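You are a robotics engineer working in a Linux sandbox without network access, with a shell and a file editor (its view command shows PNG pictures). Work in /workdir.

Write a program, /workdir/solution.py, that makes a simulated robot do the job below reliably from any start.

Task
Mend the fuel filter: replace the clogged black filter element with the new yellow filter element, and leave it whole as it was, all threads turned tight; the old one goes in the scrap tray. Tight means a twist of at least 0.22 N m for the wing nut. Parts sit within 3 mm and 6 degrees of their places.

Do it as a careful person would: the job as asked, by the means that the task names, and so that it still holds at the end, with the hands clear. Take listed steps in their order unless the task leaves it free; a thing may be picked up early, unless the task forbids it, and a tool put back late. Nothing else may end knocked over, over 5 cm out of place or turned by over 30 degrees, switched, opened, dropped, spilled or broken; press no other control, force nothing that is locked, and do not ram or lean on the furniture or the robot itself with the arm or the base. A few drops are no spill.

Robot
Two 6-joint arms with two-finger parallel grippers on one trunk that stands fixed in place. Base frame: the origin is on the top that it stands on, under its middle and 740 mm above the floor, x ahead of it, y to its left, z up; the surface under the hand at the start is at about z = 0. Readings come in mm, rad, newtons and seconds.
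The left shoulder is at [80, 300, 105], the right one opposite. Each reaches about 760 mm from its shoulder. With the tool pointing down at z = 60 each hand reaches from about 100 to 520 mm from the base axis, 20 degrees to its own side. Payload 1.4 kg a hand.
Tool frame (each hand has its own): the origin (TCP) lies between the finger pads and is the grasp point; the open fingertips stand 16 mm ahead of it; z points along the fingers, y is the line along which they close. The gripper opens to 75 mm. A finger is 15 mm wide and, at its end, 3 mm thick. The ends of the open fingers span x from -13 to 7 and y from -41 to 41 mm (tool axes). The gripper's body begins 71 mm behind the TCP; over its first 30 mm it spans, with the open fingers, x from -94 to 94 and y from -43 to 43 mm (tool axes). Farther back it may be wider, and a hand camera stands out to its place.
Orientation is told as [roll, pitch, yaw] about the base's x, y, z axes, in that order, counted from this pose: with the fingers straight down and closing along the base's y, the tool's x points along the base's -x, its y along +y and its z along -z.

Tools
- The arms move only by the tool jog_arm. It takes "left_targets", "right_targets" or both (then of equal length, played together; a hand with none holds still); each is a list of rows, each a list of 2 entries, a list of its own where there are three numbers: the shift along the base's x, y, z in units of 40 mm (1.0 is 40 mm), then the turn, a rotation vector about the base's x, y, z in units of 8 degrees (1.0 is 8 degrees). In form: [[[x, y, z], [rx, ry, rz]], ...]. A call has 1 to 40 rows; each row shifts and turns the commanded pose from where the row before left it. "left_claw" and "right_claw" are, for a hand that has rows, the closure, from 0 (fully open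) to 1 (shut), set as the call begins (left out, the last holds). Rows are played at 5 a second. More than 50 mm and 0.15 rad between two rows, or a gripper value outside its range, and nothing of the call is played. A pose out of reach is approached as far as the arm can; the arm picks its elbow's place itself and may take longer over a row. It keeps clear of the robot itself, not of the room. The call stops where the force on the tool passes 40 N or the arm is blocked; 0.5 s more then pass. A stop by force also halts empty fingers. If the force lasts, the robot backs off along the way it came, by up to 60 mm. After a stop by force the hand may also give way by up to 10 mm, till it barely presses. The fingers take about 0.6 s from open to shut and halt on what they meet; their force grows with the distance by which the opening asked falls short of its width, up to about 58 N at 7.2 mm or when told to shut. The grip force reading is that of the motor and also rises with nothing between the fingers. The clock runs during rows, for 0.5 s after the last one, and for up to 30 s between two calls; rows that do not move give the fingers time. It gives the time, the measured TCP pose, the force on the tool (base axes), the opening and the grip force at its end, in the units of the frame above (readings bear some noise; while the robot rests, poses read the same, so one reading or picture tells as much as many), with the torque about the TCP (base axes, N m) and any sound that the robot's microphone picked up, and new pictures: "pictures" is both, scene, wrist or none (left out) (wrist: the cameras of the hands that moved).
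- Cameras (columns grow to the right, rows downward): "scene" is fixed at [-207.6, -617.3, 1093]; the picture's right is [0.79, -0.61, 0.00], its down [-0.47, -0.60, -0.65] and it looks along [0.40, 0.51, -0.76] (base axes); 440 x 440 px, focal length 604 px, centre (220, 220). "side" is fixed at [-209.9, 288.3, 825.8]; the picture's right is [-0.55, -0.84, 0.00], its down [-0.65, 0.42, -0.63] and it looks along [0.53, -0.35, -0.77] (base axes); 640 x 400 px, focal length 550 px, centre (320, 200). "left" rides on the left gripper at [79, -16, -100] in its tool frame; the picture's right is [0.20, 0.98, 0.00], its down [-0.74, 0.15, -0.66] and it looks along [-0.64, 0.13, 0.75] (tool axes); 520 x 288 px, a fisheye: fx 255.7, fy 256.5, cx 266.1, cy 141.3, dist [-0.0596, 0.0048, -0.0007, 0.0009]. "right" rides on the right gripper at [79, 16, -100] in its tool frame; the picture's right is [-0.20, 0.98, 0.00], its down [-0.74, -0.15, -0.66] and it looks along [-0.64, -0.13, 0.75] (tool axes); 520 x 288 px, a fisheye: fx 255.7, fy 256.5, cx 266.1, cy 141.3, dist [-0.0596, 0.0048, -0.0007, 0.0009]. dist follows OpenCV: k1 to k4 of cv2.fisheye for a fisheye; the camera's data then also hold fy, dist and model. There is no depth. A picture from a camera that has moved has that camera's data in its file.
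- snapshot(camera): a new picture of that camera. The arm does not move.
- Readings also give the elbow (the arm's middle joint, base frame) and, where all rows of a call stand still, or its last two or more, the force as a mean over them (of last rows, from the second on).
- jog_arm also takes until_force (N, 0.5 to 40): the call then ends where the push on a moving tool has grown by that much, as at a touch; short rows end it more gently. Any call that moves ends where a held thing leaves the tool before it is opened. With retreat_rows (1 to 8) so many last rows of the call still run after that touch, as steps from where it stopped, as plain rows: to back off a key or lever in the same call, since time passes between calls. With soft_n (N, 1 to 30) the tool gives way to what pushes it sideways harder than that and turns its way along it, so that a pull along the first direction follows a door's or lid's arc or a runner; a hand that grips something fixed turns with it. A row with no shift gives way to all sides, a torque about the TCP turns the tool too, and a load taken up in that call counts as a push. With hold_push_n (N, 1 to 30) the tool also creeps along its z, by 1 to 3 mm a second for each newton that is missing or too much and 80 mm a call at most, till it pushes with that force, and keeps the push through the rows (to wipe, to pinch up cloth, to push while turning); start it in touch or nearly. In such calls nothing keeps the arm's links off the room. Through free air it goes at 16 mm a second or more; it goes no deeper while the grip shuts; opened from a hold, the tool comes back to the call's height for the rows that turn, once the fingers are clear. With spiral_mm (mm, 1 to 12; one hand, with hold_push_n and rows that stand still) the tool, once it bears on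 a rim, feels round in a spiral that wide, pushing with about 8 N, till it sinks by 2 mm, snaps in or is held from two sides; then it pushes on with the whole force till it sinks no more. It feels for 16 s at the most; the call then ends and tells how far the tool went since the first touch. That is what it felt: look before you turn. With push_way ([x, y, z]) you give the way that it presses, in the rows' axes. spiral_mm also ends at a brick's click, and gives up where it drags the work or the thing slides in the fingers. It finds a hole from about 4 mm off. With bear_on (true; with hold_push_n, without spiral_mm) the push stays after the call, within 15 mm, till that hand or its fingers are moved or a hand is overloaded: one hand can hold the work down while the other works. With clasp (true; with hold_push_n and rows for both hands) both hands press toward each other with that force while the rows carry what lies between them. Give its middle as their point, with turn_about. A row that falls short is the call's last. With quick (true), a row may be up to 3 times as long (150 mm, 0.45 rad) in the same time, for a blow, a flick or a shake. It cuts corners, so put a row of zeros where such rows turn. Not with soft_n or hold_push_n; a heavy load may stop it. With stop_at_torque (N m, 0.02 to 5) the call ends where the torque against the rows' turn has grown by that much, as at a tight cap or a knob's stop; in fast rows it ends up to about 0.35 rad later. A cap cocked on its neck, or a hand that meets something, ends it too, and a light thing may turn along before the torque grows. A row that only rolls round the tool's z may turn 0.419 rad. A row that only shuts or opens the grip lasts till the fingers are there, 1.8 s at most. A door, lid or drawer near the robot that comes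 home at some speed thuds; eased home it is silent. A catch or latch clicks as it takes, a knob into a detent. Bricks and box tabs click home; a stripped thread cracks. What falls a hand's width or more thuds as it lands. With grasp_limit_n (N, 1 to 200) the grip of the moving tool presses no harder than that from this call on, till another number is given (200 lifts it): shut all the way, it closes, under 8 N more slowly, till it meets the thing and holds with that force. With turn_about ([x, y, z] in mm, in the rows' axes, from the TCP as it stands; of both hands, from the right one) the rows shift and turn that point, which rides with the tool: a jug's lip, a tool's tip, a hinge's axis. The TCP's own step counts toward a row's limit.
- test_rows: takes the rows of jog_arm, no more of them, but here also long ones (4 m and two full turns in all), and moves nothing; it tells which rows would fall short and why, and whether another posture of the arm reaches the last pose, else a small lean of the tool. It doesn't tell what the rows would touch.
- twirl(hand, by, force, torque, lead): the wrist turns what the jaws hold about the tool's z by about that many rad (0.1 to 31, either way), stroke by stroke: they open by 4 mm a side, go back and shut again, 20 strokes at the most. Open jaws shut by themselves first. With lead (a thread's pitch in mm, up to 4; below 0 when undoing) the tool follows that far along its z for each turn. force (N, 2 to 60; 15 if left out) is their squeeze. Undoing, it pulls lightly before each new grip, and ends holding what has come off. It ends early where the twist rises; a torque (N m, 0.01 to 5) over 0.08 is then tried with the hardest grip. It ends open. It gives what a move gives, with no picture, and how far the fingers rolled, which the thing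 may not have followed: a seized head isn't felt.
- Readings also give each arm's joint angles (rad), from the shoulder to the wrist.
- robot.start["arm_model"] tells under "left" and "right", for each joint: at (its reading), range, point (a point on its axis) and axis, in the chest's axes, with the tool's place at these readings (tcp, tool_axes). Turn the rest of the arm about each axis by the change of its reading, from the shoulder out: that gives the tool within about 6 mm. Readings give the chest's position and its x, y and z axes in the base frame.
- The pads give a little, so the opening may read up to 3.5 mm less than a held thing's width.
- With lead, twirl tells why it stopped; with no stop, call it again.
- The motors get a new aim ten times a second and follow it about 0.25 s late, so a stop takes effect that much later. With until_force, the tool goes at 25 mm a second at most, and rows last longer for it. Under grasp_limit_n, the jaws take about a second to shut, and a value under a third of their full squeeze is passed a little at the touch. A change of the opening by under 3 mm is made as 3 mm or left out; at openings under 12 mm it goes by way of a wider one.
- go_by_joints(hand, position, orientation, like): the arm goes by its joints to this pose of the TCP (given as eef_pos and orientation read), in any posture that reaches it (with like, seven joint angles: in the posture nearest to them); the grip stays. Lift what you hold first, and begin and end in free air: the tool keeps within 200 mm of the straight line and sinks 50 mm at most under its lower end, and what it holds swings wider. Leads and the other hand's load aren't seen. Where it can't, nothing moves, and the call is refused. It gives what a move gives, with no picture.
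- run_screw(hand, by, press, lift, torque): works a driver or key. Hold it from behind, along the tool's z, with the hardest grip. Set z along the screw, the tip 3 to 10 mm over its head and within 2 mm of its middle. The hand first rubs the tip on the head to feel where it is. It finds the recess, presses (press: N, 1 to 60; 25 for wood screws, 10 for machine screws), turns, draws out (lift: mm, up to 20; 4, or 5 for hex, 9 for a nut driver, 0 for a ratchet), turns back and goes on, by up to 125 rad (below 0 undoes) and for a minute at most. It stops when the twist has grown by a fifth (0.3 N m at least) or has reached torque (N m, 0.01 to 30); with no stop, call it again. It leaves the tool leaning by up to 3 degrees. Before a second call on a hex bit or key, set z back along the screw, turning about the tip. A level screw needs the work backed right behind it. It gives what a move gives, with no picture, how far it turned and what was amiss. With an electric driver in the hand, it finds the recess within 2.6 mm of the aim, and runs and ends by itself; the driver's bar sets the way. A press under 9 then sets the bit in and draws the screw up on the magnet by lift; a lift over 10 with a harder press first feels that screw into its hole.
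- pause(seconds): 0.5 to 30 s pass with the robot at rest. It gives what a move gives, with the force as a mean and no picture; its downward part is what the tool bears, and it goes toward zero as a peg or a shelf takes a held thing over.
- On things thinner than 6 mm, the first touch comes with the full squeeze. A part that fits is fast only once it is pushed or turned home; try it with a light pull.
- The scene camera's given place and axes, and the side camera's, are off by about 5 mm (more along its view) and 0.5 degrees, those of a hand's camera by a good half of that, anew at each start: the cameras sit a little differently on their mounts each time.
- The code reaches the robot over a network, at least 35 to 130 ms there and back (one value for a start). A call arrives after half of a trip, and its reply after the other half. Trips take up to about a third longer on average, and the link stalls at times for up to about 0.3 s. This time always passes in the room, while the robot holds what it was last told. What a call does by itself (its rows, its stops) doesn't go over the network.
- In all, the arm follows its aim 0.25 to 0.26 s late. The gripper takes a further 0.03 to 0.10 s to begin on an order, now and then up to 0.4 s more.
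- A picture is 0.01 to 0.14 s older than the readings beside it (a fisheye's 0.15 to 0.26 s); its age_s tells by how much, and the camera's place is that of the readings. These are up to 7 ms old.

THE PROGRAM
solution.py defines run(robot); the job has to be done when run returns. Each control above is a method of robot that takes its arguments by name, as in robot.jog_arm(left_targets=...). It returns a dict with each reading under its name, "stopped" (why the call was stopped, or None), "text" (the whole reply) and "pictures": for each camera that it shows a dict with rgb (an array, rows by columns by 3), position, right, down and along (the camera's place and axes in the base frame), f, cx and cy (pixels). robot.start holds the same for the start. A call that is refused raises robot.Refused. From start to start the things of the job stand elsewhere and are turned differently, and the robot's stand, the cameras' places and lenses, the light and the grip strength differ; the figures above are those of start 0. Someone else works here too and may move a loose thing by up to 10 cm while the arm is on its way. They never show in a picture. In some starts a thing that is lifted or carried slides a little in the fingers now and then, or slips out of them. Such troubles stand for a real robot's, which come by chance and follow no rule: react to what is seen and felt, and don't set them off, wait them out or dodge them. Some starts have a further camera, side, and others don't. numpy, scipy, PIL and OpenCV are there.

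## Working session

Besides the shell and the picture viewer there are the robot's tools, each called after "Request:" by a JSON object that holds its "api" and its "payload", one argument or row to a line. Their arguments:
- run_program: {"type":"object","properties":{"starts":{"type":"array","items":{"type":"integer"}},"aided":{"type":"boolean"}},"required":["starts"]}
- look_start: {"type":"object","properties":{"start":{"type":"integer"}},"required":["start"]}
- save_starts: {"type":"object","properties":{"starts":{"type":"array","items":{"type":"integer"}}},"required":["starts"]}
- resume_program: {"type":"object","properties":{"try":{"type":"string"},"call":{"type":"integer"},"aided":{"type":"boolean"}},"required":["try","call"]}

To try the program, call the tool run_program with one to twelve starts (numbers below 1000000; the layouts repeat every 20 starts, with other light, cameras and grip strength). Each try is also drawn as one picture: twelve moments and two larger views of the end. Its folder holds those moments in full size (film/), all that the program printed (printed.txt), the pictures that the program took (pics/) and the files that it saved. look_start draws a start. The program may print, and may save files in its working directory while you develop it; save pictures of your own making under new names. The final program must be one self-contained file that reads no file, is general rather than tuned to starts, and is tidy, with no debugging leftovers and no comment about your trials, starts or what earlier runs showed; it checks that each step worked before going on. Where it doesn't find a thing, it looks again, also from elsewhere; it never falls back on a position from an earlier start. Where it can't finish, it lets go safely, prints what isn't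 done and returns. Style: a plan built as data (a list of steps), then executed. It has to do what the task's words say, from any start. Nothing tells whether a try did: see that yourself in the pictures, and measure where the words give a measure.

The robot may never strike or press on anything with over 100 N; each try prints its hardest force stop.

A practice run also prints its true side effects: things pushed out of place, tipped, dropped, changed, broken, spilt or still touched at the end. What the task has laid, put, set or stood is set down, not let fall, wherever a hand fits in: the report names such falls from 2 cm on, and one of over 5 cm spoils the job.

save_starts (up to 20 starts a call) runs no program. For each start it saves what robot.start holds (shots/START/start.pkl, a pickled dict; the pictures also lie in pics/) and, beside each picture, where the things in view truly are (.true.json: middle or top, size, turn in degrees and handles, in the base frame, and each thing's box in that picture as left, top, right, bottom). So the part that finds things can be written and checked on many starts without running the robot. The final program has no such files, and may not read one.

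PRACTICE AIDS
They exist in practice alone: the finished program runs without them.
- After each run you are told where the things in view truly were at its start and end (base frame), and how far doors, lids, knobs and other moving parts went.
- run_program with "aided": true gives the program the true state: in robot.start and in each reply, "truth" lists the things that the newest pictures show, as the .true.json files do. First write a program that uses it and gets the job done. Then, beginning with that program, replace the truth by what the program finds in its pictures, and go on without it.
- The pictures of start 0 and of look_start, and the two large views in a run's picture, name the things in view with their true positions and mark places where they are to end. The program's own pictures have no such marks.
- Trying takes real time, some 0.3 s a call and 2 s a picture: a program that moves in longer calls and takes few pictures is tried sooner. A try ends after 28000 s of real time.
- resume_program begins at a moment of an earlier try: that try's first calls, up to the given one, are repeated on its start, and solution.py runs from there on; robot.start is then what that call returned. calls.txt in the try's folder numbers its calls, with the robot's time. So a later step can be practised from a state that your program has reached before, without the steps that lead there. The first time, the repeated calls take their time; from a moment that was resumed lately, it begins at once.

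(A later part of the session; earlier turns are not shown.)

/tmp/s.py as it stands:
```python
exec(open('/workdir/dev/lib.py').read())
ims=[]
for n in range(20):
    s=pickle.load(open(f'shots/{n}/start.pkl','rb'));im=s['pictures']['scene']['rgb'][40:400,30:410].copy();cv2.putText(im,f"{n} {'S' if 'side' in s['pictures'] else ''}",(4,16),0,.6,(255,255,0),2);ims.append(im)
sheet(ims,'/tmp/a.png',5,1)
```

Request:
{"api": "run_program", "payload": {
  "starts": [131,132,133,134,135,136,137,138,139,140,141,142]
}}

```text
start 131: the program ran to its end; ended at 1415 s after 895 calls; force stops 0; side effects: none; picture: runs/037_start131/film.png
truly, at the start (base frame, mm): yellow filter element middle [284.0, 160.0, 25.0], turned -119.0 degrees; filter lid middle [290.0, -50.0, 73.0], turned -88.0 degrees; nylon sealing washer middle [290.0, -50.0, 105.0], turned -88.0 degrees; wing nut middle [290.0, -50.0, 120.0], turned -88.0 degrees; scrap top [382.0, -183.0, 4.0], turned -76.0 degrees; pump barrel middle [376.0, -315.0, 36.0], turned -88.0 degrees; pump barrel middle [331.0, -316.0, 36.0], turned -88.0 degrees; delivery valve middle [377.0, -371.0, 23.0], turned -88.0 degrees; pump barrel middle [286.0, -317.0, 36.0], turned -88.0 degrees; delivery valve middle [332.0, -372.0, 23.0], turned -88.0 degrees; parts board middle [310.0, -395.0, 22.0], turned -88.0 degrees; copper washer middle [379.0, -423.0, 21.0], turned -88.0 degrees; scrap tray middle [382.0, -183.0, 15.0], turned -76.0 degrees; delivery valve middle [287.0, -373.0, 23.0], turned -88.0 degrees; copper washer middle [334.0, -424.0, 21.0], turned -88.0 degrees; pump barrel middle [241.0, -319.0, 36.0], turned -88.0 degrees
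truly, at the end (base frame, mm): filter lid middle [290.0, -49.0, 73.0], turned -91.0 degrees; nylon sealing washer middle [290.0, -49.0, 105.0], turned -91.0 degrees; wing nut middle [290.0, -50.0, 120.0], turned -133.0 degrees; clogged black filter element middle [378.0, -182.0, 29.0], turned -116.0 degrees; scrap top [382.0, -183.0, 4.0], turned -76.0 degrees; pump barrel middle [286.0, -317.0, 36.0], turned -88.0 degrees; pump barrel middle [241.0, -319.0, 36.0], turned -88.0 degrees; pump barrel middle [331.0, -316.0, 36.0], turned -88.0 degrees; delivery valve middle [287.0, -373.0, 23.0], turned -88.0 degrees; delivery valve middle [242.0, -375.0, 23.0], turned -88.0 degrees; delivery valve middle [332.0, -372.0, 23.0], turned -88.0 degrees; parts board middle [310.0, -395.0, 22.0], turned -88.0 degrees; pump barrel middle [376.0, -315.0, 36.0], turned -88.0 degrees; copper washer middle [289.0, -425.0, 21.0], turned -88.0 degrees; copper washer middle [244.0, -426.0, 21.0], turned -88.0 degrees; copper washer middle [334.0, -424.0, 21.0], turned -88.0 degrees
Trouble in 'lay the washer aside': the washer does not come down flat
Trouble in 'lay the spring aside': a part slipped out of the fingers
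Done: the filter has its new element, the wing nut is tight, the old element is in the scrap tray.

start 132: the program ran to its end; ended at 1379 s after 702 calls; force stops 0; side effects: none; picture: runs/037_start132/film.png
truly, at the start (base frame, mm): yellow filter element middle [326.0, 47.0, 25.0], turned 29.0 degrees; filter lid middle [276.0, -72.0, 73.0], turned -85.0 degrees; nylon sealing washer middle [276.0, -72.0, 105.0], turned -85.0 degrees; wing nut middle [276.0, -72.0, 120.0], turned -85.0 degrees; scrap top [323.0, -223.0, 4.0], turned -98.0 degrees; pump barrel middle [375.0, -332.0, 36.0], turned -85.0 degrees; pump barrel middle [330.0, -335.0, 36.0], turned -85.0 degrees; delivery valve middle [380.0, -388.0, 23.0], turned -85.0 degrees; pump barrel middle [286.0, -339.0, 36.0], turned -85.0 degrees; delivery valve middle [335.0, -391.0, 23.0], turned -85.0 degrees; scrap tray middle [323.0, -223.0, 15.0], turned -98.0 degrees; parts board middle [314.0, -415.0, 22.0], turned -85.0 degrees; copper washer middle [384.0, -439.0, 21.0], turned -85.0 degrees; delivery valve middle [290.0, -395.0, 23.0], turned -85.0 degrees; pump barrel middle [241.0, -343.0, 36.0], turned -85.0 degrees; copper washer middle [339.0, -443.0, 21.0], turned -85.0 degrees
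truly, at the end (base frame, mm): filter lid middle [276.0, -72.0, 73.0], turned -48.0 degrees; nylon sealing washer middle [276.0, -71.0, 105.0], turned -88.0 degrees; wing nut middle [276.0, -72.0, 120.0], turned -132.0 degrees; clogged black filter element middle [320.0, -223.0, 29.0], turned -118.0 degrees; scrap top [323.0, -223.0, 4.0], turned -98.0 degrees; pump barrel middle [286.0, -339.0, 36.0], turned -85.0 degrees; pump barrel middle [241.0, -343.0, 36.0], turned -85.0 degrees; pump barrel middle [330.0, -335.0, 36.0], turned -85.0 degrees; delivery valve middle [290.0, -395.0, 23.0], turned -85.0 degrees; delivery valve middle [245.0, -399.0, 23.0], turned -85.0 degrees; pump barrel middle [375.0, -332.0, 36.0], turned -85.0 degrees; delivery valve middle [335.0, -391.0, 23.0], turned -85.0 degrees; parts board middle [314.0, -415.0, 22.0], turned -85.0 degrees; copper washer middle [294.0, -447.0, 21.0], turned -85.0 degrees; copper washer middle [250.0, -450.0, 21.0], turned -85.0 degrees; delivery valve middle [380.0, -388.0, 23.0], turned -85.0 degrees
Done: the filter has its new element, the wing nut is tight, the old element is in the scrap tray.

start 133: the program ran to its end; ended at 974 s after 461 calls; force stops 0; side effects: none; picture: runs/037_start133/film.png
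truly, at the start (base frame, mm): yellow filter element middle [129.0, 107.0, 25.0], turned 172.0 degrees; filter lid middle [253.0, -38.0, 73.0], turned -94.0 degrees; nylon sealing washer middle [253.0, -38.0, 105.0], turned -94.0 degrees; wing nut middle [253.0, -38.0, 120.0], turned -94.0 degrees; scrap top [227.0, -181.0, 4.0], turned -88.0 degrees; pump barrel middle [312.0, -309.0, 36.0], turned -94.0 degrees; pump barrel middle [267.0, -306.0, 36.0], turned -94.0 degrees; pump barrel middle [222.0, -303.0, 36.0], turned -94.0 degrees; delivery valve middle [308.0, -365.0, 23.0], turned -94.0 degrees; delivery valve middle [263.0, -362.0, 23.0], turned -94.0 degrees; parts board middle [239.0, -382.0, 22.0], turned -94.0 degrees; delivery valve middle [218.0, -359.0, 23.0], turned -94.0 degrees; pump barrel middle [177.0, -300.0, 36.0], turned -94.0 degrees; copper washer middle [305.0, -417.0, 21.0], turned -94.0 degrees; copper washer middle [260.0, -414.0, 21.0], turned -94.0 degrees; delivery valve middle [174.0, -356.0, 23.0], turned -94.0 degrees
truly, at the end (base frame, mm): yellow filter element middle [266.0, 105.0, 27.0], turned -77.0 degrees; element spring middle [205.0, 170.0, 8.0], turned -74.0 degrees; filter lid middle [294.0, 172.0, 29.0], turned -62.0 degrees; nylon sealing washer middle [336.0, 110.0, 4.0], turned -119.0 degrees; wing nut middle [221.0, 97.0, 10.0], turned -158.0 degrees; clogged black filter element middle [228.0, -181.0, 29.0], turned -112.0 degrees; scrap top [227.0, -181.0, 4.0], turned -88.0 degrees; pump barrel middle [267.0, -306.0, 36.0], turned -94.0 degrees; pump barrel middle [312.0, -309.0, 36.0], turned -94.0 degrees; pump barrel middle [222.0, -303.0, 36.0], turned -94.0 degrees; delivery valve middle [263.0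, -362.0, 23.0], turned -94.0 degrees; delivery valve middle [308.0, -365.0, 23.0], turned -94.0 degrees; delivery valve middle [218.0, -359.0, 23.0], turned -94.0 degrees; parts board middle [239.0, -382.0, 22.0], turned -94.0 degrees; copper washer middle [260.0, -414.0, 21.0], turned -94.0 degrees; pump barrel middle [177.0, -300.0, 36.0], turned -94.0 degrees
Trouble in 'put the new element on the stud': a part slipped out of the fingers
Trouble in 'put the new element on the stud': no hand gets at the new element
Trouble in 'put the new element on the stud': no hand gets at the new element
Trouble in 'put the new element on the stud': no hand gets at the new element
Trouble in 'put the new element on the stud': no hand gets at the new element
Trouble in 'put the new element on the stud': no hand gets at the new element
Not done: put the new element on the stud; put the spring on the stud; put the lid on the stud; put the washer on the stud; put the wing nut on the stud; turn the wing nut tight; take the hands away

start 134: the program ran to its end; ended at 1300 s after 661 calls; force stops 0; side effects: none; picture: runs/037_start134/film.png
truly, at the start (base frame, mm): yellow filter element middle [210.0, 104.0, 25.0], turned -9.0 degrees; filter lid middle [248.0, -84.0, 73.0], turned -85.0 degrees; nylon sealing washer middle [248.0, -84.0, 105.0], turned -85.0 degrees; wing nut middle [248.0, -84.0, 120.0], turned -85.0 degrees; scrap top [184.0, -230.0, 4.0], turned -94.0 degrees; pump barrel middle [347.0, -344.0, 36.0], turned -85.0 degrees; pump barrel middle [302.0, -348.0, 36.0], turned -85.0 degrees; delivery valve middle [351.0, -400.0, 23.0], turned -85.0 degrees; pump barrel middle [257.0, -351.0, 36.0], turned -85.0 degrees; delivery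 valve middle [306.0, -403.0, 23.0], turned -85.0 degrees; copper washer middle [355.0, -452.0, 21.0], turned -85.0 degrees; parts board middle [286.0, -427.0, 22.0], turned -85.0 degrees; delivery valve middle [262.0, -407.0, 23.0], turned -85.0 degrees; copper washer middle [311.0, -455.0, 21.0], turned -85.0 degrees; pump barrel middle [212.0, -355.0, 36.0], turned -85.0 degrees; valve spring middle [359.0, -501.0, 22.0], turned -85.0 degrees
truly, at the end (base frame, mm): yellow filter element middle [248.0, -84.0, 43.0], turned -29.0 degrees; filter lid middle [248.0, -83.0, 73.0], turned -86.0 degrees; nylon sealing washer middle [249.0, -84.0, 105.0], turned -62.0 degrees; wing nut middle [248.0, -84.0, 120.0], turned -136.0 degrees; clogged black filter element middle [186.0, -229.0, 29.0], turned -60.0 degrees; scrap top [184.0, -230.0, 4.0], turned -94.0 degrees; pump barrel middle [257.0, -351.0, 36.0], turned -85.0 degrees; pump barrel middle [302.0, -348.0, 36.0], turned -85.0 degrees; pump barrel middle [212.0, -355.0, 36.0], turned -85.0 degrees; pump barrel middle [347.0, -344.0, 36.0], turned -85.0 degrees; delivery valve middle [262.0, -407.0, 23.0], turned -85.0 degrees; delivery valve middle [306.0, -403.0, 23.0], turned -85.0 degrees; delivery valve middle [217.0, -410.0, 23.0], turned -85.0 degrees; parts board middle [286.0, -427.0, 22.0], turned -85.0 degrees; delivery valve middle [351.0, -400.0, 23.0], turned -85.0 degrees; copper washer middle [266.0, -459.0, 21.0], turned -85.0 degrees
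Done: the filter has its new element, the wing nut is tight, the old element is in the scrap tray.

start 135: the program ran to its end; ended at 1363 s after 689 calls; force stops 0; side effects: none; picture: runs/037_start135/film.png
truly, at the start (base frame, mm): yellow filter element middle [121.0, 46.0, 25.0], turned 86.0 degrees; filter lid middle [258.0, -14.0, 73.0], turned -92.0 degrees; nylon sealing washer middle [258.0, -14.0, 105.0], turned -92.0 degrees; wing nut middle [258.0, -14.0, 120.0], turned -92.0 degrees; scrap top [296.0, -150.0, 4.0], turned -85.0 degrees; pump barrel middle [327.0, -284.0, 36.0], turned -92.0 degrees; delivery valve middle [325.0, -340.0, 23.0], turned -92.0 degrees; pump barrel middle [282.0, -282.0, 36.0], turned -92.0 degrees; copper washer middle [323.0, -392.0, 21.0], turned -92.0 degrees; delivery valve middle [280.0, -338.0, 23.0], turned -92.0 degrees; pump barrel middle [237.0, -281.0, 36.0], turned -92.0 degrees; copper washer middle [278.0, -390.0, 21.0], turned -92.0 degrees; parts board middle [257.0, -359.0, 22.0], turned -92.0 degrees; valve spring middle [322.0, -442.0, 22.0], turned -92.0 degrees; delivery valve middle [235.0, -337.0, 23.0], turned -92.0 degrees; scrap tray middle [296.0, -150.0, 15.0], turned -85.0 degrees
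truly, at the end (base frame, mm): yellow filter element middle [258.0, -16.0, 43.0], turned 61.0 degrees; filter lid middle [257.0, -15.0, 73.0], turned -96.0 degrees; nylon sealing washer middle [258.0, -15.0, 105.0], turned -97.0 degrees; wing nut middle [258.0, -14.0, 120.0], turned 53.0 degrees; clogged black filter element middle [294.0, -150.0, 29.0], turned -115.0 degrees; scrap top [296.0, -150.0, 4.0], turned -85.0 degrees; pump barrel middle [282.0, -282.0, 36.0], turned -92.0 degrees; pump barrel middle [237.0, -281.0, 36.0], turned -92.0 degrees; delivery valve middle [280.0, -338.0, 23.0], turned -92.0 degrees; delivery valve middle [235.0, -337.0, 23.0], turned -92.0 degrees; pump barrel middle [327.0, -284.0, 36.0], turned -92.0 degrees; parts board middle [257.0, -359.0, 22.0], turned -92.0 degrees; copper washer middle [278.0, -390.0, 21.0], turned -92.0 degrees; copper washer middle [233.0, -389.0, 21.0], turned -92.0 degrees; delivery valve middle [325.0, -340.0, 23.0], turned -92.0 degrees; pump barrel middle [192.0, -279.0, 36.0], turned -92.0 degrees
Done: the filter has its new element, the wing nut is tight, the old element is in the scrap tray.

start 136: the program ran to its end; ended at 1284 s after 669 calls; force stops 0; side effects: none; picture: runs/037_start136/film.png
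truly, at the start (base frame, mm): yellow filter element middle [150.0, 137.0, 25.0], turned -51.0 degrees; filter lid middle [222.0, 33.0, 73.0], turned -93.0 degrees; nylon sealing washer middle [222.0, 33.0, 105.0], turned -93.0 degrees; wing nut middle [222.0, 33.0, 120.0], turned -93.0 degrees; scrap top [164.0, -117.0, 4.0], turned -90.0 degrees; pump barrel middle [287.0, -238.0, 36.0], turned -93.0 degrees; delivery valve middle [284.0, -294.0, 23.0], turned -93.0 degrees; copper washer middle [282.0, -346.0, 21.0], turned -93.0 degrees; valve spring middle [279.0, -395.0, 22.0], turned -93.0 degrees; pump barrel middle [242.0, -236.0, 36.0], turned -93.0 degrees; delivery valve middle [239.0, -292.0, 23.0], turned -93.0 degrees; copper washer middle [237.0, -343.0, 21.0], turned -93.0 degrees; parts board middle [216.0, -312.0, 22.0], turned -93.0 degrees; valve spring middle [234.0, -393.0, 22.0], turned -93.0 degrees; pump barrel middle [197.0, -233.0, 36.0], turned -93.0 degrees; delivery valve middle [194.0, -289.0, 23.0], turned -93.0 degrees
truly, at the end (base frame, mm): yellow filter element middle [222.0, 33.0, 43.0], turned -94.0 degrees; filter lid middle [222.0, 33.0, 73.0], turned -94.0 degrees; nylon sealing washer middle [222.0, 33.0, 105.0], turned -93.0 degrees; wing nut middle [222.0, 33.0, 120.0], turned -65.0 degrees; clogged black filter element middle [166.0, -114.0, 29.0], turned -110.0 degrees; scrap top [164.0, -117.0, 4.0], turned -90.0 degrees; copper washer middle [237.0, -343.0, 21.0], turned -93.0 degrees; copper washer middle [282.0, -346.0, 21.0], turned -93.0 degrees; delivery valve middle [239.0, -292.0, 23.0], turned -93.0 degrees; delivery valve middle [284.0, -294.0, 23.0], turned -93.0 degrees; valve spring middle [234.0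, -393.0, 22.0], turned -93.0 degrees; valve spring middle [279.0, -395.0, 22.0], turned -93.0 degrees; copper washer middle [192.0, -341.0, 21.0], turned -93.0 degrees; pump barrel middle [242.0, -236.0, 36.0], turned -93.0 degrees; pump barrel middle [287.0, -238.0, 36.0], turned -93.0 degrees; parts board middle [216.0, -312.0, 22.0], turned -93.0 degrees
Done: the filter has its new element, the wing nut is tight, the old element is in the scrap tray.

start 137: the program ran to its end; ended at 1300 s after 651 calls; force stops 0; side effects: none; picture: runs/037_start137/film.png
truly, at the start (base frame, mm): yellow filter element middle [241.0, 148.0, 25.0], turned -25.0 degrees; filter lid middle [243.0, -22.0, 73.0], turned -96.0 degrees; nylon sealing washer middle [243.0, -22.0, 105.0], turned -96.0 degrees; wing nut middle [243.0, -22.0, 120.0], turned -96.0 degrees; scrap top [240.0, -164.0, 4.0], turned -95.0 degrees; pump barrel middle [293.0, -295.0, 36.0], turned -96.0 degrees; delivery valve middle [287.0, -351.0, 23.0], turned -96.0 degrees; pump barrel middle [248.0, -291.0, 36.0], turned -96.0 degrees; copper washer middle [282.0, -403.0, 21.0], turned -96.0 degrees; delivery valve middle [242.0, -346.0, 23.0], turned -96.0 degrees; pump barrel middle [203.0, -286.0, 36.0], turned -96.0 degrees; copper washer middle [237.0, -398.0, 21.0], turned -96.0 degrees; parts board middle [217.0, -366.0, 22.0], turned -96.0 degrees; valve spring middle [276.0, -452.0, 22.0], turned -96.0 degrees; delivery valve middle [197.0, -342.0, 23.0], turned -96.0 degrees; scrap tray middle [240.0, -164.0, 15.0], turned -95.0 degrees
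truly, at the end (base frame, mm): yellow filter element middle [242.0, -21.0, 43.0], turned -45.0 degrees; filter lid middle [243.0, -21.0, 73.0], turned -96.0 degrees; nylon sealing washer middle [243.0, -21.0, 105.0], turned -97.0 degrees; wing nut middle [243.0, -22.0, 120.0], turned -63.0 degrees; clogged black filter element middle [239.0, -161.0, 29.0], turned -116.0 degrees; scrap top [240.0, -164.0, 4.0], turned -95.0 degrees; pump barrel middle [293.0, -295.0, 36.0], turned -96.0 degrees; pump barrel middle [248.0, -291.0, 36.0], turned -96.0 degrees; delivery valve middle [287.0, -351.0, 23.0], turned -96.0 degrees; delivery valve middle [242.0, -346.0, 23.0], turned -96.0 degrees; pump barrel middle [203.0, -286.0, 36.0], turned -96.0 degrees; copper washer middle [282.0, -403.0, 21.0], turned -96.0 degrees; copper washer middle [237.0, -398.0, 21.0], turned -96.0 degrees; parts board middle [217.0, -366.0, 22.0], turned -96.0 degrees; delivery valve middle [197.0, -342.0, 23.0], turned -96.0 degrees; copper washer middle [192.0, -393.0, 21.0], turned -96.0 degrees
Done: the filter has its new element, the wing nut is tight, the old element is in the scrap tray.

start 138: the program ran to its end; ended at 1330 s after 663 calls; force stops 0; side effects: none; picture: runs/037_start138/film.png
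truly, at the start (base frame, mm): yellow filter element middle [251.0, 165.0, 25.0], turned 50.0 degrees; filter lid middle [267.0, 12.0, 73.0], turned -92.0 degrees; nylon sealing washer middle [267.0, 12.0, 105.0], turned -92.0 degrees; wing nut middle [267.0, 12.0, 120.0], turned -92.0 degrees; scrap top [294.0, -143.0, 4.0], turned -95.0 degrees; pump barrel middle [334.0, -258.0, 36.0], turned -92.0 degrees; delivery valve middle [332.0, -314.0, 23.0], turned -92.0 degrees; copper washer middle [330.0, -366.0, 21.0], turned -92.0 degrees; pump barrel middle [289.0, -256.0, 36.0], turned -92.0 degrees; delivery valve middle [287.0, -312.0, 23.0], turned -92.0 degrees; copper washer middle [285.0, -364.0, 21.0], turned -92.0 degrees; valve spring middle [328.0, -416.0, 22.0], turned -92.0 degrees; parts board middle [264.0, -333.0, 22.0], turned -92.0 degrees; pump barrel middle [244.0, -254.0, 36.0], turned -92.0 degrees; delivery valve middle [242.0, -310.0, 23.0], turned -92.0 degrees; valve spring middle [283.0, -414.0, 22.0], turned -92.0 degrees
truly, at the end (base frame, mm): yellow filter element middle [267.0, 12.0, 43.0], turned 31.0 degrees; filter lid middle [267.0, 13.0, 73.0], turned -92.0 degrees; nylon sealing washer middle [266.0, 13.0, 105.0], turned -92.0 degrees; wing nut middle [267.0, 12.0, 120.0], turned -59.0 degrees; clogged black filter element middle [290.0, -145.0, 29.0], turned -112.0 degrees; scrap top [294.0, -143.0, 4.0], turned -95.0 degrees; copper washer middle [285.0, -364.0, 21.0], turned -92.0 degrees; delivery valve middle [287.0, -312.0, 23.0], turned -92.0 degrees; copper washer middle [240.0, -362.0, 21.0], turned -92.0 degrees; delivery valve middle [242.0, -310.0, 23.0], turned -92.0 degrees; pump barrel middle [289.0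, -256.0, 36.0], turned -92.0 degrees; parts board middle [264.0, -333.0, 22.0], turned -92.0 degrees; pump barrel middle [244.0, -254.0, 36.0], turned -92.0 degrees; copper washer middle [330.0, -366.0, 21.0], turned -92.0 degrees; delivery valve middle [332.0, -314.0, 23.0], turned -92.0 degrees; pump barrel middle [334.0, -258.0, 36.0], turned -92.0 degrees
Done: the filter has its new element, the wing nut is tight, the old element is in the scrap tray.

start 139: the program ran to its end; ended at 1335 s after 684 calls; force stops 0; side effects: none; picture: runs/037_start139/film.png
truly, at the start (base frame, mm): yellow filter element middle [136.0, 3.0, 25.0], turned -12.0 degrees; filter lid middle [246.0, 48.0, 73.0], turned -85.0 degrees; nylon sealing washer middle [246.0, 48.0, 105.0], turned -85.0 degrees; wing nut middle [246.0, 48.0, 120.0], turned -85.0 degrees; scrap top [237.0, -116.0, 4.0], turned -82.0 degrees; copper washer middle [359.0, -318.0, 21.0], turned -85.0 degrees; delivery valve middle [354.0, -266.0, 23.0], turned -85.0 degrees; valve spring middle [363.0, -368.0, 22.0], turned -85.0 degrees; pump barrel middle [348.0, -210.0, 36.0], turned -85.0 degrees; copper washer middle [314.0, -322.0, 21.0], turned -85.0 degrees; delivery valve middle [309.0, -271.0, 23.0], turned -85.0 degrees; valve spring middle [319.0, -372.0, 22.0], turned -85.0 degrees; pump barrel middle [303.0, -215.0, 36.0], turned -85.0 degrees; parts board middle [289.0, -295.0, 22.0], turned -85.0 degrees; copper washer middle [269.0, -327.0, 21.0], turned -85.0 degrees; delivery valve middle [264.0, -275.0, 23.0], turned -85.0 degrees
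truly, at the end (base frame, mm): filter lid middle [245.0, 48.0, 73.0], turned -90.0 degrees; nylon sealing washer middle [245.0, 49.0, 105.0], turned -87.0 degrees; wing nut middle [246.0, 48.0, 120.0], turned -55.0 degrees; clogged black filter element middle [233.0, -117.0, 29.0], turned -101.0 degrees; scrap top [237.0, -116.0, 4.0], turned -82.0 degrees; copper washer middle [269.0, -327.0, 21.0], turned -85.0 degrees; copper washer middle [224.0, -331.0, 21.0], turned -85.0 degrees; valve spring middle [274.0, -376.0, 22.0], turned -85.0 degrees; valve spring middle [229.0, -381.0, 22.0], turned -85.0 degrees; copper washer middle [314.0, -322.0, 21.0], turned -85.0 degrees; delivery valve middle [264.0, -275.0, 23.0], turned -85.0 degrees; delivery valve middle [219.0, -279.0, 23.0], turned -85.0 degrees; valve spring middle [319.0, -372.0, 22.0], turned -85.0 degrees; parts board middle [289.0, -295.0, 22.0], turned -85.0 degrees; delivery valve middle [309.0, -271.0, 23.0], turned -85.0 degrees; pump barrel middle [259.0, -219.0, 36.0], turned -85.0 degrees
Done: the filter has its new element, the wing nut is tight, the old element is in the scrap tray.

start 140: the program ran to its end; ended at 1285 s after 704 calls; force stops 0; side effects: none; picture: runs/037_start140/film.png
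truly, at the start (base frame, mm): yellow filter element middle [287.0, 200.0, 25.0], turned -48.0 degrees; filter lid middle [248.0, 41.0, 73.0], turned -87.0 degrees; nylon sealing washer middle [248.0, 41.0, 105.0], turned -87.0 degrees; wing nut middle [248.0, 41.0, 120.0], turned -87.0 degrees; scrap top [290.0, -111.0, 4.0], turned -75.0 degrees; delivery valve middle [340.0, -279.0, 23.0], turned -87.0 degrees; copper washer middle [342.0, -330.0, 21.0], turned -87.0 degrees; pump barrel middle [337.0, -223.0, 36.0], turned -87.0 degrees; valve spring middle [344.0, -380.0, 22.0], turned -87.0 degrees; delivery valve middle [295.0, -281.0, 23.0], turned -87.0 degrees; copper washer middle [297.0, -333.0, 21.0], turned -87.0 degrees; pump barrel middle [292.0, -225.0, 36.0], turned -87.0 degrees; valve spring middle [300.0, -382.0, 22.0], turned -87.0 degrees; parts board middle [273.0, -304.0, 22.0], turned -87.0 degrees; delivery valve middle [250.0, -283.0, 23.0], turned -87.0 degrees; copper washer middle [252.0, -335.0, 21.0], turned -87.0 degrees
truly, at the end (base frame, mm): filter lid middle [248.0, 41.0, 73.0], turned -89.0 degrees; nylon sealing washer middle [248.0, 41.0, 105.0], turned -88.0 degrees; wing nut middle [248.0, 41.0, 120.0], turned -55.0 degrees; clogged black filter element middle [290.0, -112.0, 29.0], turned -108.0 degrees; scrap top [290.0, -111.0, 4.0], turned -75.0 degrees; copper washer middle [252.0, -335.0, 21.0], turned -87.0 degrees; copper washer middle [297.0, -333.0, 21.0], turned -87.0 degrees; valve spring middle [255.0, -385.0, 22.0], turned -87.0 degrees; valve spring middle [300.0, -382.0, 22.0], turned -87.0 degrees; copper washer middle [207.0, -337.0, 21.0], turned -87.0 degrees; delivery valve middle [250.0,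 -283.0, 23.0], turned -87.0 degrees; valve spring middle [210.0, -387.0, 22.0], turned -87.0 degrees; delivery valve middle [295.0, -281.0, 23.0], turned -87.0 degrees; copper washer middle [342.0, -330.0, 21.0], turned -87.0 degrees; parts board middle [273.0, -304.0, 22.0], turned -87.0 degrees; valve spring middle [344.0, -380.0, 22.0], turned -87.0 degrees
Done: the filter has its new element, the wing nut is tight, the old element is in the scrap tray.

start 141: the program ran to its end; ended at 1326 s after 661 calls; force stops 0; side effects: none; picture: runs/037_start141/film.png
truly, at the start (base frame, mm): yellow filter element middle [213.0, 137.0, 25.0], turned -176.0 degrees; filter lid middle [295.0, 26.0, 73.0], turned -93.0 degrees; nylon sealing washer middle [295.0, 26.0, 105.0], turned -93.0 degrees; wing nut middle [295.0, 26.0, 120.0], turned -93.0 degrees; scrap top [266.0, -121.0, 4.0], turned -83.0 degrees; pump barrel middle [360.0, -244.0, 36.0], turned -93.0 degrees; delivery valve middle [358.0, -300.0, 23.0], turned -93.0 degrees; copper washer middle [355.0, -352.0, 21.0], turned -93.0 degrees; pump barrel middle [315.0, -242.0, 36.0], turned -93.0 degrees; delivery valve middle [313.0, -298.0, 23.0], turned -93.0 degrees; copper washer middle [311.0, -350.0, 21.0], turned -93.0 degrees; valve spring middle [353.0, -402.0, 22.0], turned -93.0 degrees; parts board middle [289.0, -319.0, 22.0], turned -93.0 degrees; pump barrel middle [271.0, -240.0, 36.0], turned -93.0 degrees; delivery valve middle [268.0, -296.0, 23.0], turned -93.0 degrees; valve spring middle [308.0, -400.0, 22.0], turned -93.0 degrees
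truly, at the end (base frame, mm): yellow filter element middle [295.0, 25.0, 43.0], turned 179.0 degrees; filter lid middle [295.0, 26.0, 73.0], turned -92.0 degrees; nylon sealing washer middle [295.0, 26.0, 105.0], turned -92.0 degrees; wing nut middle [295.0, 26.0, 120.0], turned 124.0 degrees; clogged black filter element middle [265.0, -121.0, 29.0], turned -106.0 degrees; scrap top [266.0, -121.0, 4.0], turned -83.0 degrees; copper washer middle [266.0, -348.0, 21.0], turned -93.0 degrees; copper washer middle [311.0, -350.0, 21.0], turned -93.0 degrees; delivery valve middle [268.0, -296.0, 23.0], turned -93.0 degrees; copper washer middle [221.0, -346.0, 21.0], turned -93.0 degrees; valve spring middle [263.0, -398.0, 22.0], turned -93.0 degrees; delivery valve middle [313.0, -298.0, 23.0], turned -93.0 degrees; parts board middle [289.0, -319.0, 22.0], turned -93.0 degrees; delivery valve middle [223.0, -294.0, 23.0], turned -93.0 degrees; pump barrel middle [271.0, -240.0, 36.0], turned -93.0 degrees; valve spring middle [308.0, -400.0, 22.0], turned -93.0 degrees
Done: the filter has its new element, the wing nut is tight, the old element is in the scrap tray.

start 142: the program ran to its end; ended at 1372 s after 668 calls; force stops 0; side effects: none; picture: runs/037_start142/film.png
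truly, at the start (base frame, mm): yellow filter element middle [165.0, 116.0, 25.0], turned 23.0 degrees; filter lid middle [248.0, -26.0, 73.0], turned -86.0 degrees; nylon sealing washer middle [248.0, -26.0, 105.0], turned -86.0 degrees; wing nut middle [248.0, -26.0, 120.0], turned -86.0 degrees; scrap top [231.0, -180.0, 4.0], turned -74.0 degrees; pump barrel middle [345.0, -286.0, 36.0], turned -86.0 degrees; delivery valve middle [349.0, -342.0, 23.0], turned -86.0 degrees; pump barrel middle [300.0, -290.0, 36.0], turned -86.0 degrees; delivery valve middle [304.0, -345.0, 23.0], turned -86.0 degrees; copper washer middle [352.0, -394.0, 21.0], turned -86.0 degrees; pump barrel middle [255.0, -293.0, 36.0], turned -86.0 degrees; parts board middle [283.0, -369.0, 22.0], turned -86.0 degrees; copper washer middle [307.0, -397.0, 21.0], turned -86.0 degrees; delivery valve middle [259.0, -349.0, 23.0], turned -86.0 degrees; valve spring middle [356.0, -444.0, 22.0], turned -86.0 degrees; copper washer middle [263.0, -401.0, 21.0], turned -86.0 degrees
truly, at the end (base frame, mm): yellow filter element middle [248.0, -26.0, 43.0], turned 3.0 degrees; filter lid middle [248.0, -25.0, 73.0], turned -87.0 degrees; nylon sealing washer middle [248.0, -25.0, 105.0], turned -87.0 degrees; wing nut middle [248.0, -26.0, 120.0], turned 117.0 degrees; clogged black filter element middle [229.0, -181.0, 29.0], turned -106.0 degrees; scrap top [231.0, -180.0, 4.0], turned -74.0 degrees; pump barrel middle [255.0, -293.0, 36.0], turned -86.0 degrees; pump barrel middle [300.0, -290.0, 36.0], turned -86.0 degrees; pump barrel middle [210.0, -296.0, 36.0], turned -86.0 degrees; delivery valve middle [259.0, -349.0, 23.0], turned -86.0 degrees; delivery valve middle [304.0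, -345.0, 23.0], turned -86.0 degrees; parts board middle [283.0, -369.0, 22.0], turned -86.0 degrees; delivery valve middle [214.0, -352.0, 23.0], turned -86.0 degrees; pump barrel middle [345.0, -286.0, 36.0], turned -86.0 degrees; copper washer middle [263.0, -401.0, 21.0], turned -86.0 degrees; copper washer middle [307.0, -397.0, 21.0], turned -86.0 degrees
Done: the filter has its new element, the wing nut is tight, the old element is in the scrap tray.
```

View /workdir/runs/037_start133/film.png

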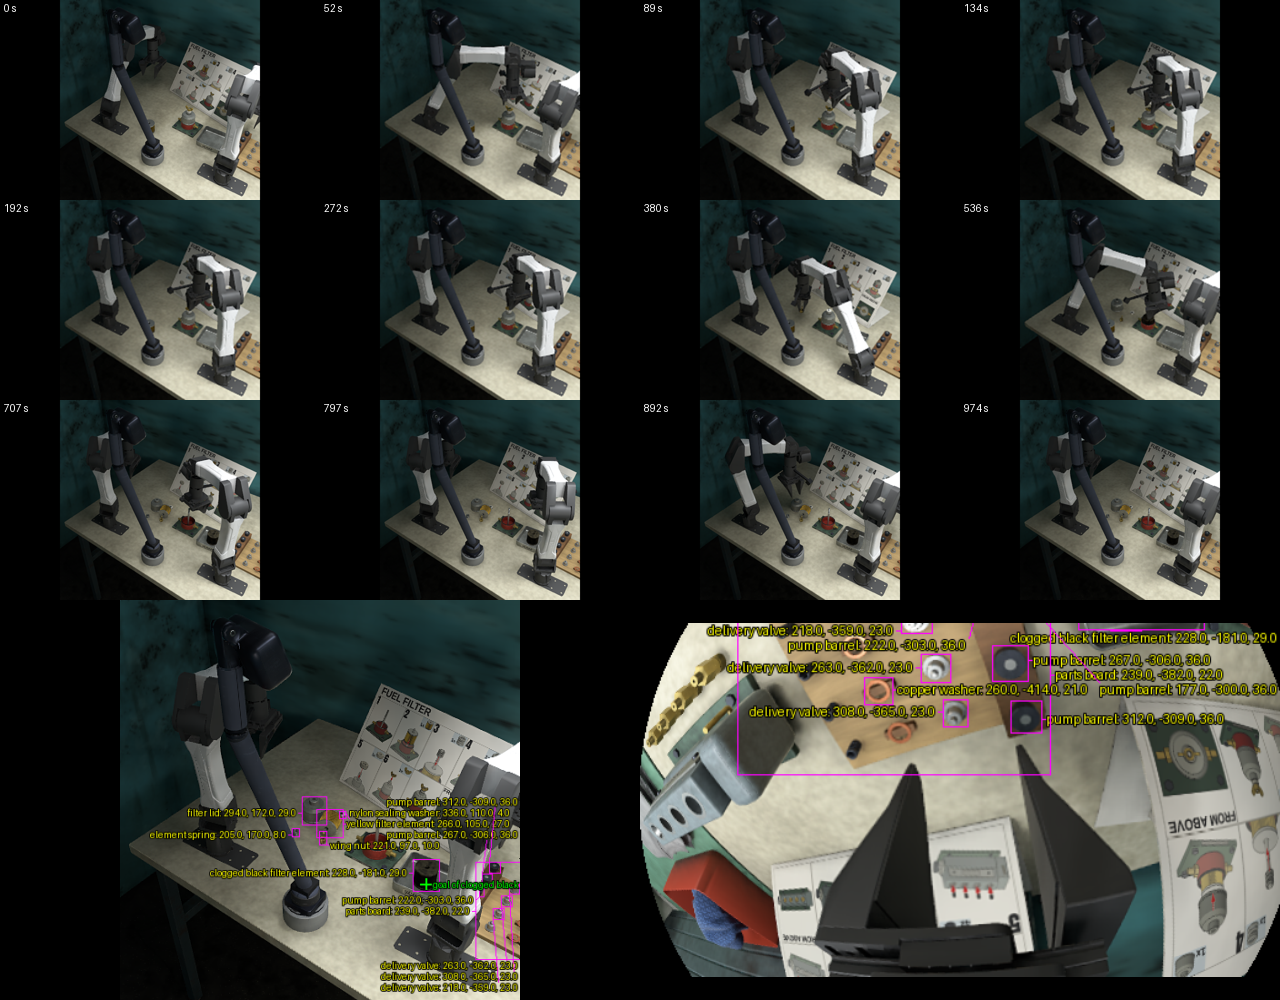

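```bash
cd /workdir && cp solution.py solution_v6.py && ls runs/037_start133 runs/037_start133/film && ls runs/037_start133/pics | grep png | tail -75 | tr '\n' ' ' && head -c 600 runs/037_start133/calls.txt && cat mk.sh final.sh && ls dev src
```

```text
runs/037_start133:
calls.txt
film
film.png
pics
printed.txt
solution.py

runs/037_start133/film:
00_0s.png
01_52s.png
02_89s.png
03_134s.png
04_192s.png
05_272s.png
06_380s.png
07_536s.png
08_707s.png
09_797s.png
10_892s.png
11_974s.png
238_left.png 242_left.png 244_left.png 258_left.png 260_left.png 273_left.png 277_left.png 285_left.png 302_left.png 306_left.png 320_left.png 324_left.png 328_right.png 348_right.png 352_right.png 365_right.png 369_right.png 377_right.png 388_right.png 391_right.png 393_right.png 397_right.png 399_right.png 403_right.png 405_right.png 408_right.png 410_right.png 412_right.png 413_scene.png 414_side.png 417_left.png 419_left.png 421_left.png 423_left.png 425_left.png 426_scene.png 427_side.png 430_right.png 432_right.png 434_right.png 436_right.png 439_right.png 441_right.png 443_right.png 445_right.png 446_scene.png 447_side.png 453_left.png 455_left.png 457_left.png 459_left.png 461_left.png 462_scene.png 463_side.png 467_left.png 469_left.png 471_left.png 473_left.png 475_left.png 476_scene.png 477_side.png 481_left.png 483_left.png 485_left.png 487_left.png 489_left.png 490_scene.png 491_side.png 495_left.png 497_left.png 499_left.png 501_left.png 503_left.png 504_scene.png 505_side.png 1 19.8 s jog_arm
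2 21.3 s jog_arm
3 25.9 s jog_arm
4 26.9 s jog_arm
5 27.7 s jog_arm
6 29.0 s jog_arm
7 29.8 s jog_arm
8 31.0 s jog_arm
9 31.7 s jog_arm
10 33.4 s jog_arm
11 34.2 s jog_arm
12 36.5 s jog_arm
13 37.2 s jog_arm
14 39.5 s jog_arm
15 40.2 s jog_arm
16 44.3 s jog_arm
17 45.1 s jog_arm
18 51.6 s jog_arm
19 52.4 s jog_arm
20 56.2 s jog_arm
21 57.0 s jog_arm
22 66.1 s jog_arm
23 70.1 s jog_arm
24 71.1 s jog_arm
25 71.8 s jog_arm
26 73.2 s jog_arm
27 74.0 s jog_arm
28 75.2 s jog_arm
29 75.9 s jog_arm
30 77.5 s jog_arm
31 78.3 s jog_arm
32 80.3 s jog_arm
33 81.1 s jog_arm
34 83.3 s jog_a#!/bin/sh
# mk.sh exp.py : library + logging + experiment
cd /workdir; cat src/[1-8]*.py dev/hook.py $1 > solution.py; python3 -m py_compile solution.py
#!/bin/sh
cd /workdir; cat src/[1-8]*.py | grep -v '#D$' > solution.py; python3 -m py_compile solution.py
dev:
ba.pkl
base0.py
chk.sh
e1.py
e10.py
e11.py
e2.py
e3.py
e4.py
e5.py
e6.py
e7.py
e8.py
e9.py
ed.py
endsheet.py
hook.py
lib.py
mkstates.py
mount.pkl
nut0.pkl
o.sh
ov.py
s.sh
samples.pkl
sheet.py
t1.py
t10.py
t11.py
t12.py
t13.py
t14.py
t15.py
t16.py
t17.py
t18.py
t19.py
t2.py
t20.py
t21.py
t3.py
t4.py
t5.py
t6.py
t7.py
t8.py
t9.py
v0.py
v1.py

src:
10_geom.py
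20_shapes.py
25_parts.py
30_vision.py
40_arm.py
50_bench.py
60_job.py
70_plan.py
```

```bash
cd /workdir && python - <<'E'
import cv2,numpy as np
d='runs/037_start133/pics/'
fs=['388_right','391_right','393_right','397_right','399_right','403_right','405_right','408_right','455_left','457_left','459_left','461_left']
ims=[]
for f in fs:
    im=cv2.imread(d+f+'.png');cv2.putText(im,f,(40,20),0,0.6,(0,0,255),2);ims.append(im)
cv2.imwrite('/tmp/s.png',np.vstack([np.hstack(ims[i:i+3]) for i in range(0,12,3)]))
E
sed -n 330,420p runs/037_start133/calls.txt | tr '\n' ';'; cat dev/hook.py; cat dev/ed.py; cat dev/e11.py; cat dev/e10.py
```

```text
330 641.6 s test_rows;331 641.8 s test_rows;332 646.4 s jog_arm;333 647.4 s jog_arm;334 648.1 s jog_arm;335 649.4 s jog_arm;336 650.5 s jog_arm;337 651.7 s jog_arm;338 652.8 s jog_arm;339 654.0 s jog_arm;340 655.2 s jog_arm;341 656.1 s jog_arm;342 659.5 s jog_arm;343 662.9 s jog_arm;344 663.6 s jog_arm;345 665.6 s jog_arm;346 667.1 s jog_arm;347 667.9 s jog_arm;348 672.1 s jog_arm;349 672.9 s jog_arm;350 674.0 s jog_arm;351 674.9 s jog_arm;352 678.3 s jog_arm;353 679.0 s jog_arm;354 682.5 s jog_arm;355 683.2 s jog_arm;356 684.8 s jog_arm;357 686.1 s jog_arm;358 691.4 s jog_arm;359 692.1 s jog_arm;360 695.1 s jog_arm;361 695.9 s jog_arm;362 698.9 s jog_arm;363 699.7 s jog_arm;364 702.7 s jog_arm;365 703.5 s jog_arm;366 706.5 s jog_arm;367 707.2 s jog_arm;368 707.3 s snapshot;369 707.4 s snapshot;370 720.9 s jog_arm;371 728.0 s jog_arm;372 728.7 s jog_arm;373 731.8 s jog_arm;374 732.5 s jog_arm;375 735.5 s jog_arm;376 736.3 s jog_arm;377 739.3 s jog_arm;378 740.1 s jog_arm;379 743.1 s jog_arm;380 743.8 s jog_arm;381 743.9 s snapshot;382 744.0 s snapshot;383 760.8 s jog_arm;384 765.6 s jog_arm;385 766.4 s jog_arm;386 769.4 s jog_arm;387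 770.2 s jog_arm;388 773.2 s jog_arm;389 774.0 s jog_arm;390 781.5 s jog_arm;391 782.2 s jog_arm;392 785.2 s jog_arm;393 786.0 s jog_arm;394 789.0 s jog_arm;395 789.7 s jog_arm;396 792.7 s jog_arm;397 793.5 s jog_arm;398 796.5 s jog_arm;399 797.2 s jog_arm;400 797.3 s snapshot;401 797.4 s snapshot;402 833.1 s jog_arm;403 834.1 s jog_arm;404 835.5 s jog_arm;405 841.9 s jog_arm;406 842.7 s jog_arm;407 845.7 s jog_arm;408 846.5 s jog_arm;409 849.5 s jog_arm;410 850.2 s jog_arm;411 853.2 s jog_arm;412 854.0 s jog_arm;413 857.0 s jog_arm;414 857.7 s jog_arm;415 857.8 s snapshot;416 857.9 s snapshot;417 868.8 s jog_arm;418 869.8 s jog_arm;419 876.2 s jog_arm;420 877.0 s jog_arm;
# ---- development logging
import pickle as _pk, traceback as _tb, time as _tm
np.set_printoptions(precision=2, suppress=True, linewidth=200)
_out = open("out.txt", "w"); LOG = []; FITS = []; TRUTH = {}
def note(*a): print(f"[{len(LOG)}]", *a, file=_out, flush=True)
class Spy:
    def __init__(s, robot):
        s.r = robot; s.start = robot.start; s.Refused = robot.Refused
        TRUTH.update({t['name']: t for t in robot.start.get('truth', [])})
        if 'filter lid' in TRUTH and not _F0: _F0.append(TRUTH['filter lid'])
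    def __getattr__(s, k):
        def call(**kw):
            r = getattr(s.r, k)(**kw)
            TRUTH.update({t['name']: dict(t, call=len(LOG) + 1) for t in r.get('truth', []) if r['pictures']})
            for p in r['pictures'].values(): p['call'] = len(LOG)
            LOG.append((k, kw, r))
            extra = [l for l in r['text'].split('\n') if not l.startswith(('left_', 'right_', 'chest', 'clock', 'left joints', 'right joints'))]
            if extra and k != 'snapshot' and 'every row' not in extra[0]: note('   >>', str(extra)[:330])
            return r
        return call
_fit = View.fit
def _fit_logged(self, shape, pose, prior, pivot=None, screens=(), **kw):
    f = _fit(self, shape, pose, prior, pivot, screens, **kw)
    name = next((n for n, k in KINDS.items() if k.shape is shape), 'base' if len(shape) > 8 else 'other')
    FITS.append(dict(call=self.lens.get('call'), fish=self.fisheye, size=self.rgb.shape, name=name, hand=self.screens[0][1] if self.screens else None, cam=self.pose.copy(), pose0=pose, prior=prior, pivot=pivot, pose=f.pose, score=f.score, count=f.count,
                     px=self.outline(shape, f.pose, screens)[1].astype(np.float32)))
    return f
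View.fit = _fit_logged
def tr(name):
    t = TRUTH.get(name)
    return t and (t['centre'], t['yaw'], t['tilt'])
def dg(s): return np.r_[s[:3], s[3:] / DEG]
_NAMES = {OLD: 'clogged black filter element', NEW: 'yellow filter element', SPRING: 'element spring', LID: 'filter lid', WASHER: 'nylon sealing washer', NUT: 'wing nut', TRAY: 'scrap'}
_F0 = []
def off(job, name, pose):
    """estimate minus truth, in the true frame"""
    t = TRUTH.get(_NAMES[name])
    if not t or not _F0: return ''
    F = upright([*_F0[0]['centre'][:2], 0], yaw_of(job.bench.base) + wrapped(_F0[0]['yaw'] * DEG - yaw_of(job.bench.base), np.pi))
    c = carry(F @ inv(job.bench.base) @ pose, (KINDS[name].height / 2 if name != TRAY else 4) * UP)
    return 'err %s tilt %.0f/%s%s' % ((c - (t.get('centre') or t['top'])).round(1), tilt_of(pose) / DEG, t.get('tilt'), '' if t.get('call') == len(LOG) else ' (old)')
def _save(robot):
    for k, kw, r in LOG:
        for p in r['pictures'].values(): p['rgb'] = cv2.imencode('.png', p['rgb'])[1]
    _pk.dump(dict(start=robot.start, log=LOG, fits=FITS), open('log.pkl', 'wb'))
main = run
def run(robot):
    t0 = _tm.process_time()
    try: main(Spy(robot))
    except Exception: note(_tb.format_exc()); print(_tb.format_exc()[-150:])
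    finally: note('cpu', _tm.process_time() - t0); _save(robot)
def sub(f,a,b):
    s=open(f).read(); assert s.count(a)==1,(f,s.count(a),a); open(f,'w').write(s.replace(a,b))
def meth(f,name,new):
    """replace a method (up to the next def/comment of the same depth)"""
    import re
    s=open(f).read(); i=s.index('    def '+name+'(')
    m=re.search(r'\n(    def |    @|    # ----|\n[^ \n])',s[i+10:]); j=i+10+m.start() if m else len(s)
    open(f,'w').write(s[:i]+new.strip('\n')+'\n'+s[j:])
G,SH,P,V,A,B,J,PL=['src/%s.py'%n for n in('10_geom','20_shapes','25_parts','30_vision','40_arm','50_bench','60_job','70_plan')]

# rig: the washer on the stud is believed too high or too low in some layouts
_pick = Job.pick
def _pick2(self, name, goal):
    if name == WASHER and name in self.bench.stack and not hasattr(self, 'rigged'):
        self.rigged = {0: 6.5, 1: -3.5}.get(int(_F0[0]['centre'][0]) % 5, 0)
        note('RIG washer', self.rigged)
        self.bench.at[name] = raised(self.bench.at[name], self.rigged)
    _pick(self, name, goal)
Job.pick = _pick2

# rig: pull at the nut after 18 strokes whatever its seen height; stop after the lid is laid aside
def _unscrew(self):
    if NUT not in self.bench.stack:
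        return
    self.approach_nut()
    for count in range(40):
        height = self.see_nut()
        self.stroke(1, HARDEST if count < 2 else SQUEEZE)
        if (count > 17 or height > KINDS[NUT].seat + 5.5) and self.comes_off():
            self.take_over(NUT)
            return
        self.arm.open(NUT_GAPE)
    raise Trouble("the wing nut does not come off")
PLAN[5] = Step("unscrew the wing nut", _unscrew)
_ff = Arm.find_fingers
def _ff2(self, view, prior):
    m = self.mount
    p = _ff(self, view, prior)
    note('   fingers', self.side, dg(step_between(m, self.mount)), '%.2f' % FITS[-1]['score'])
    return p
Arm.find_fingers = _ff2
```

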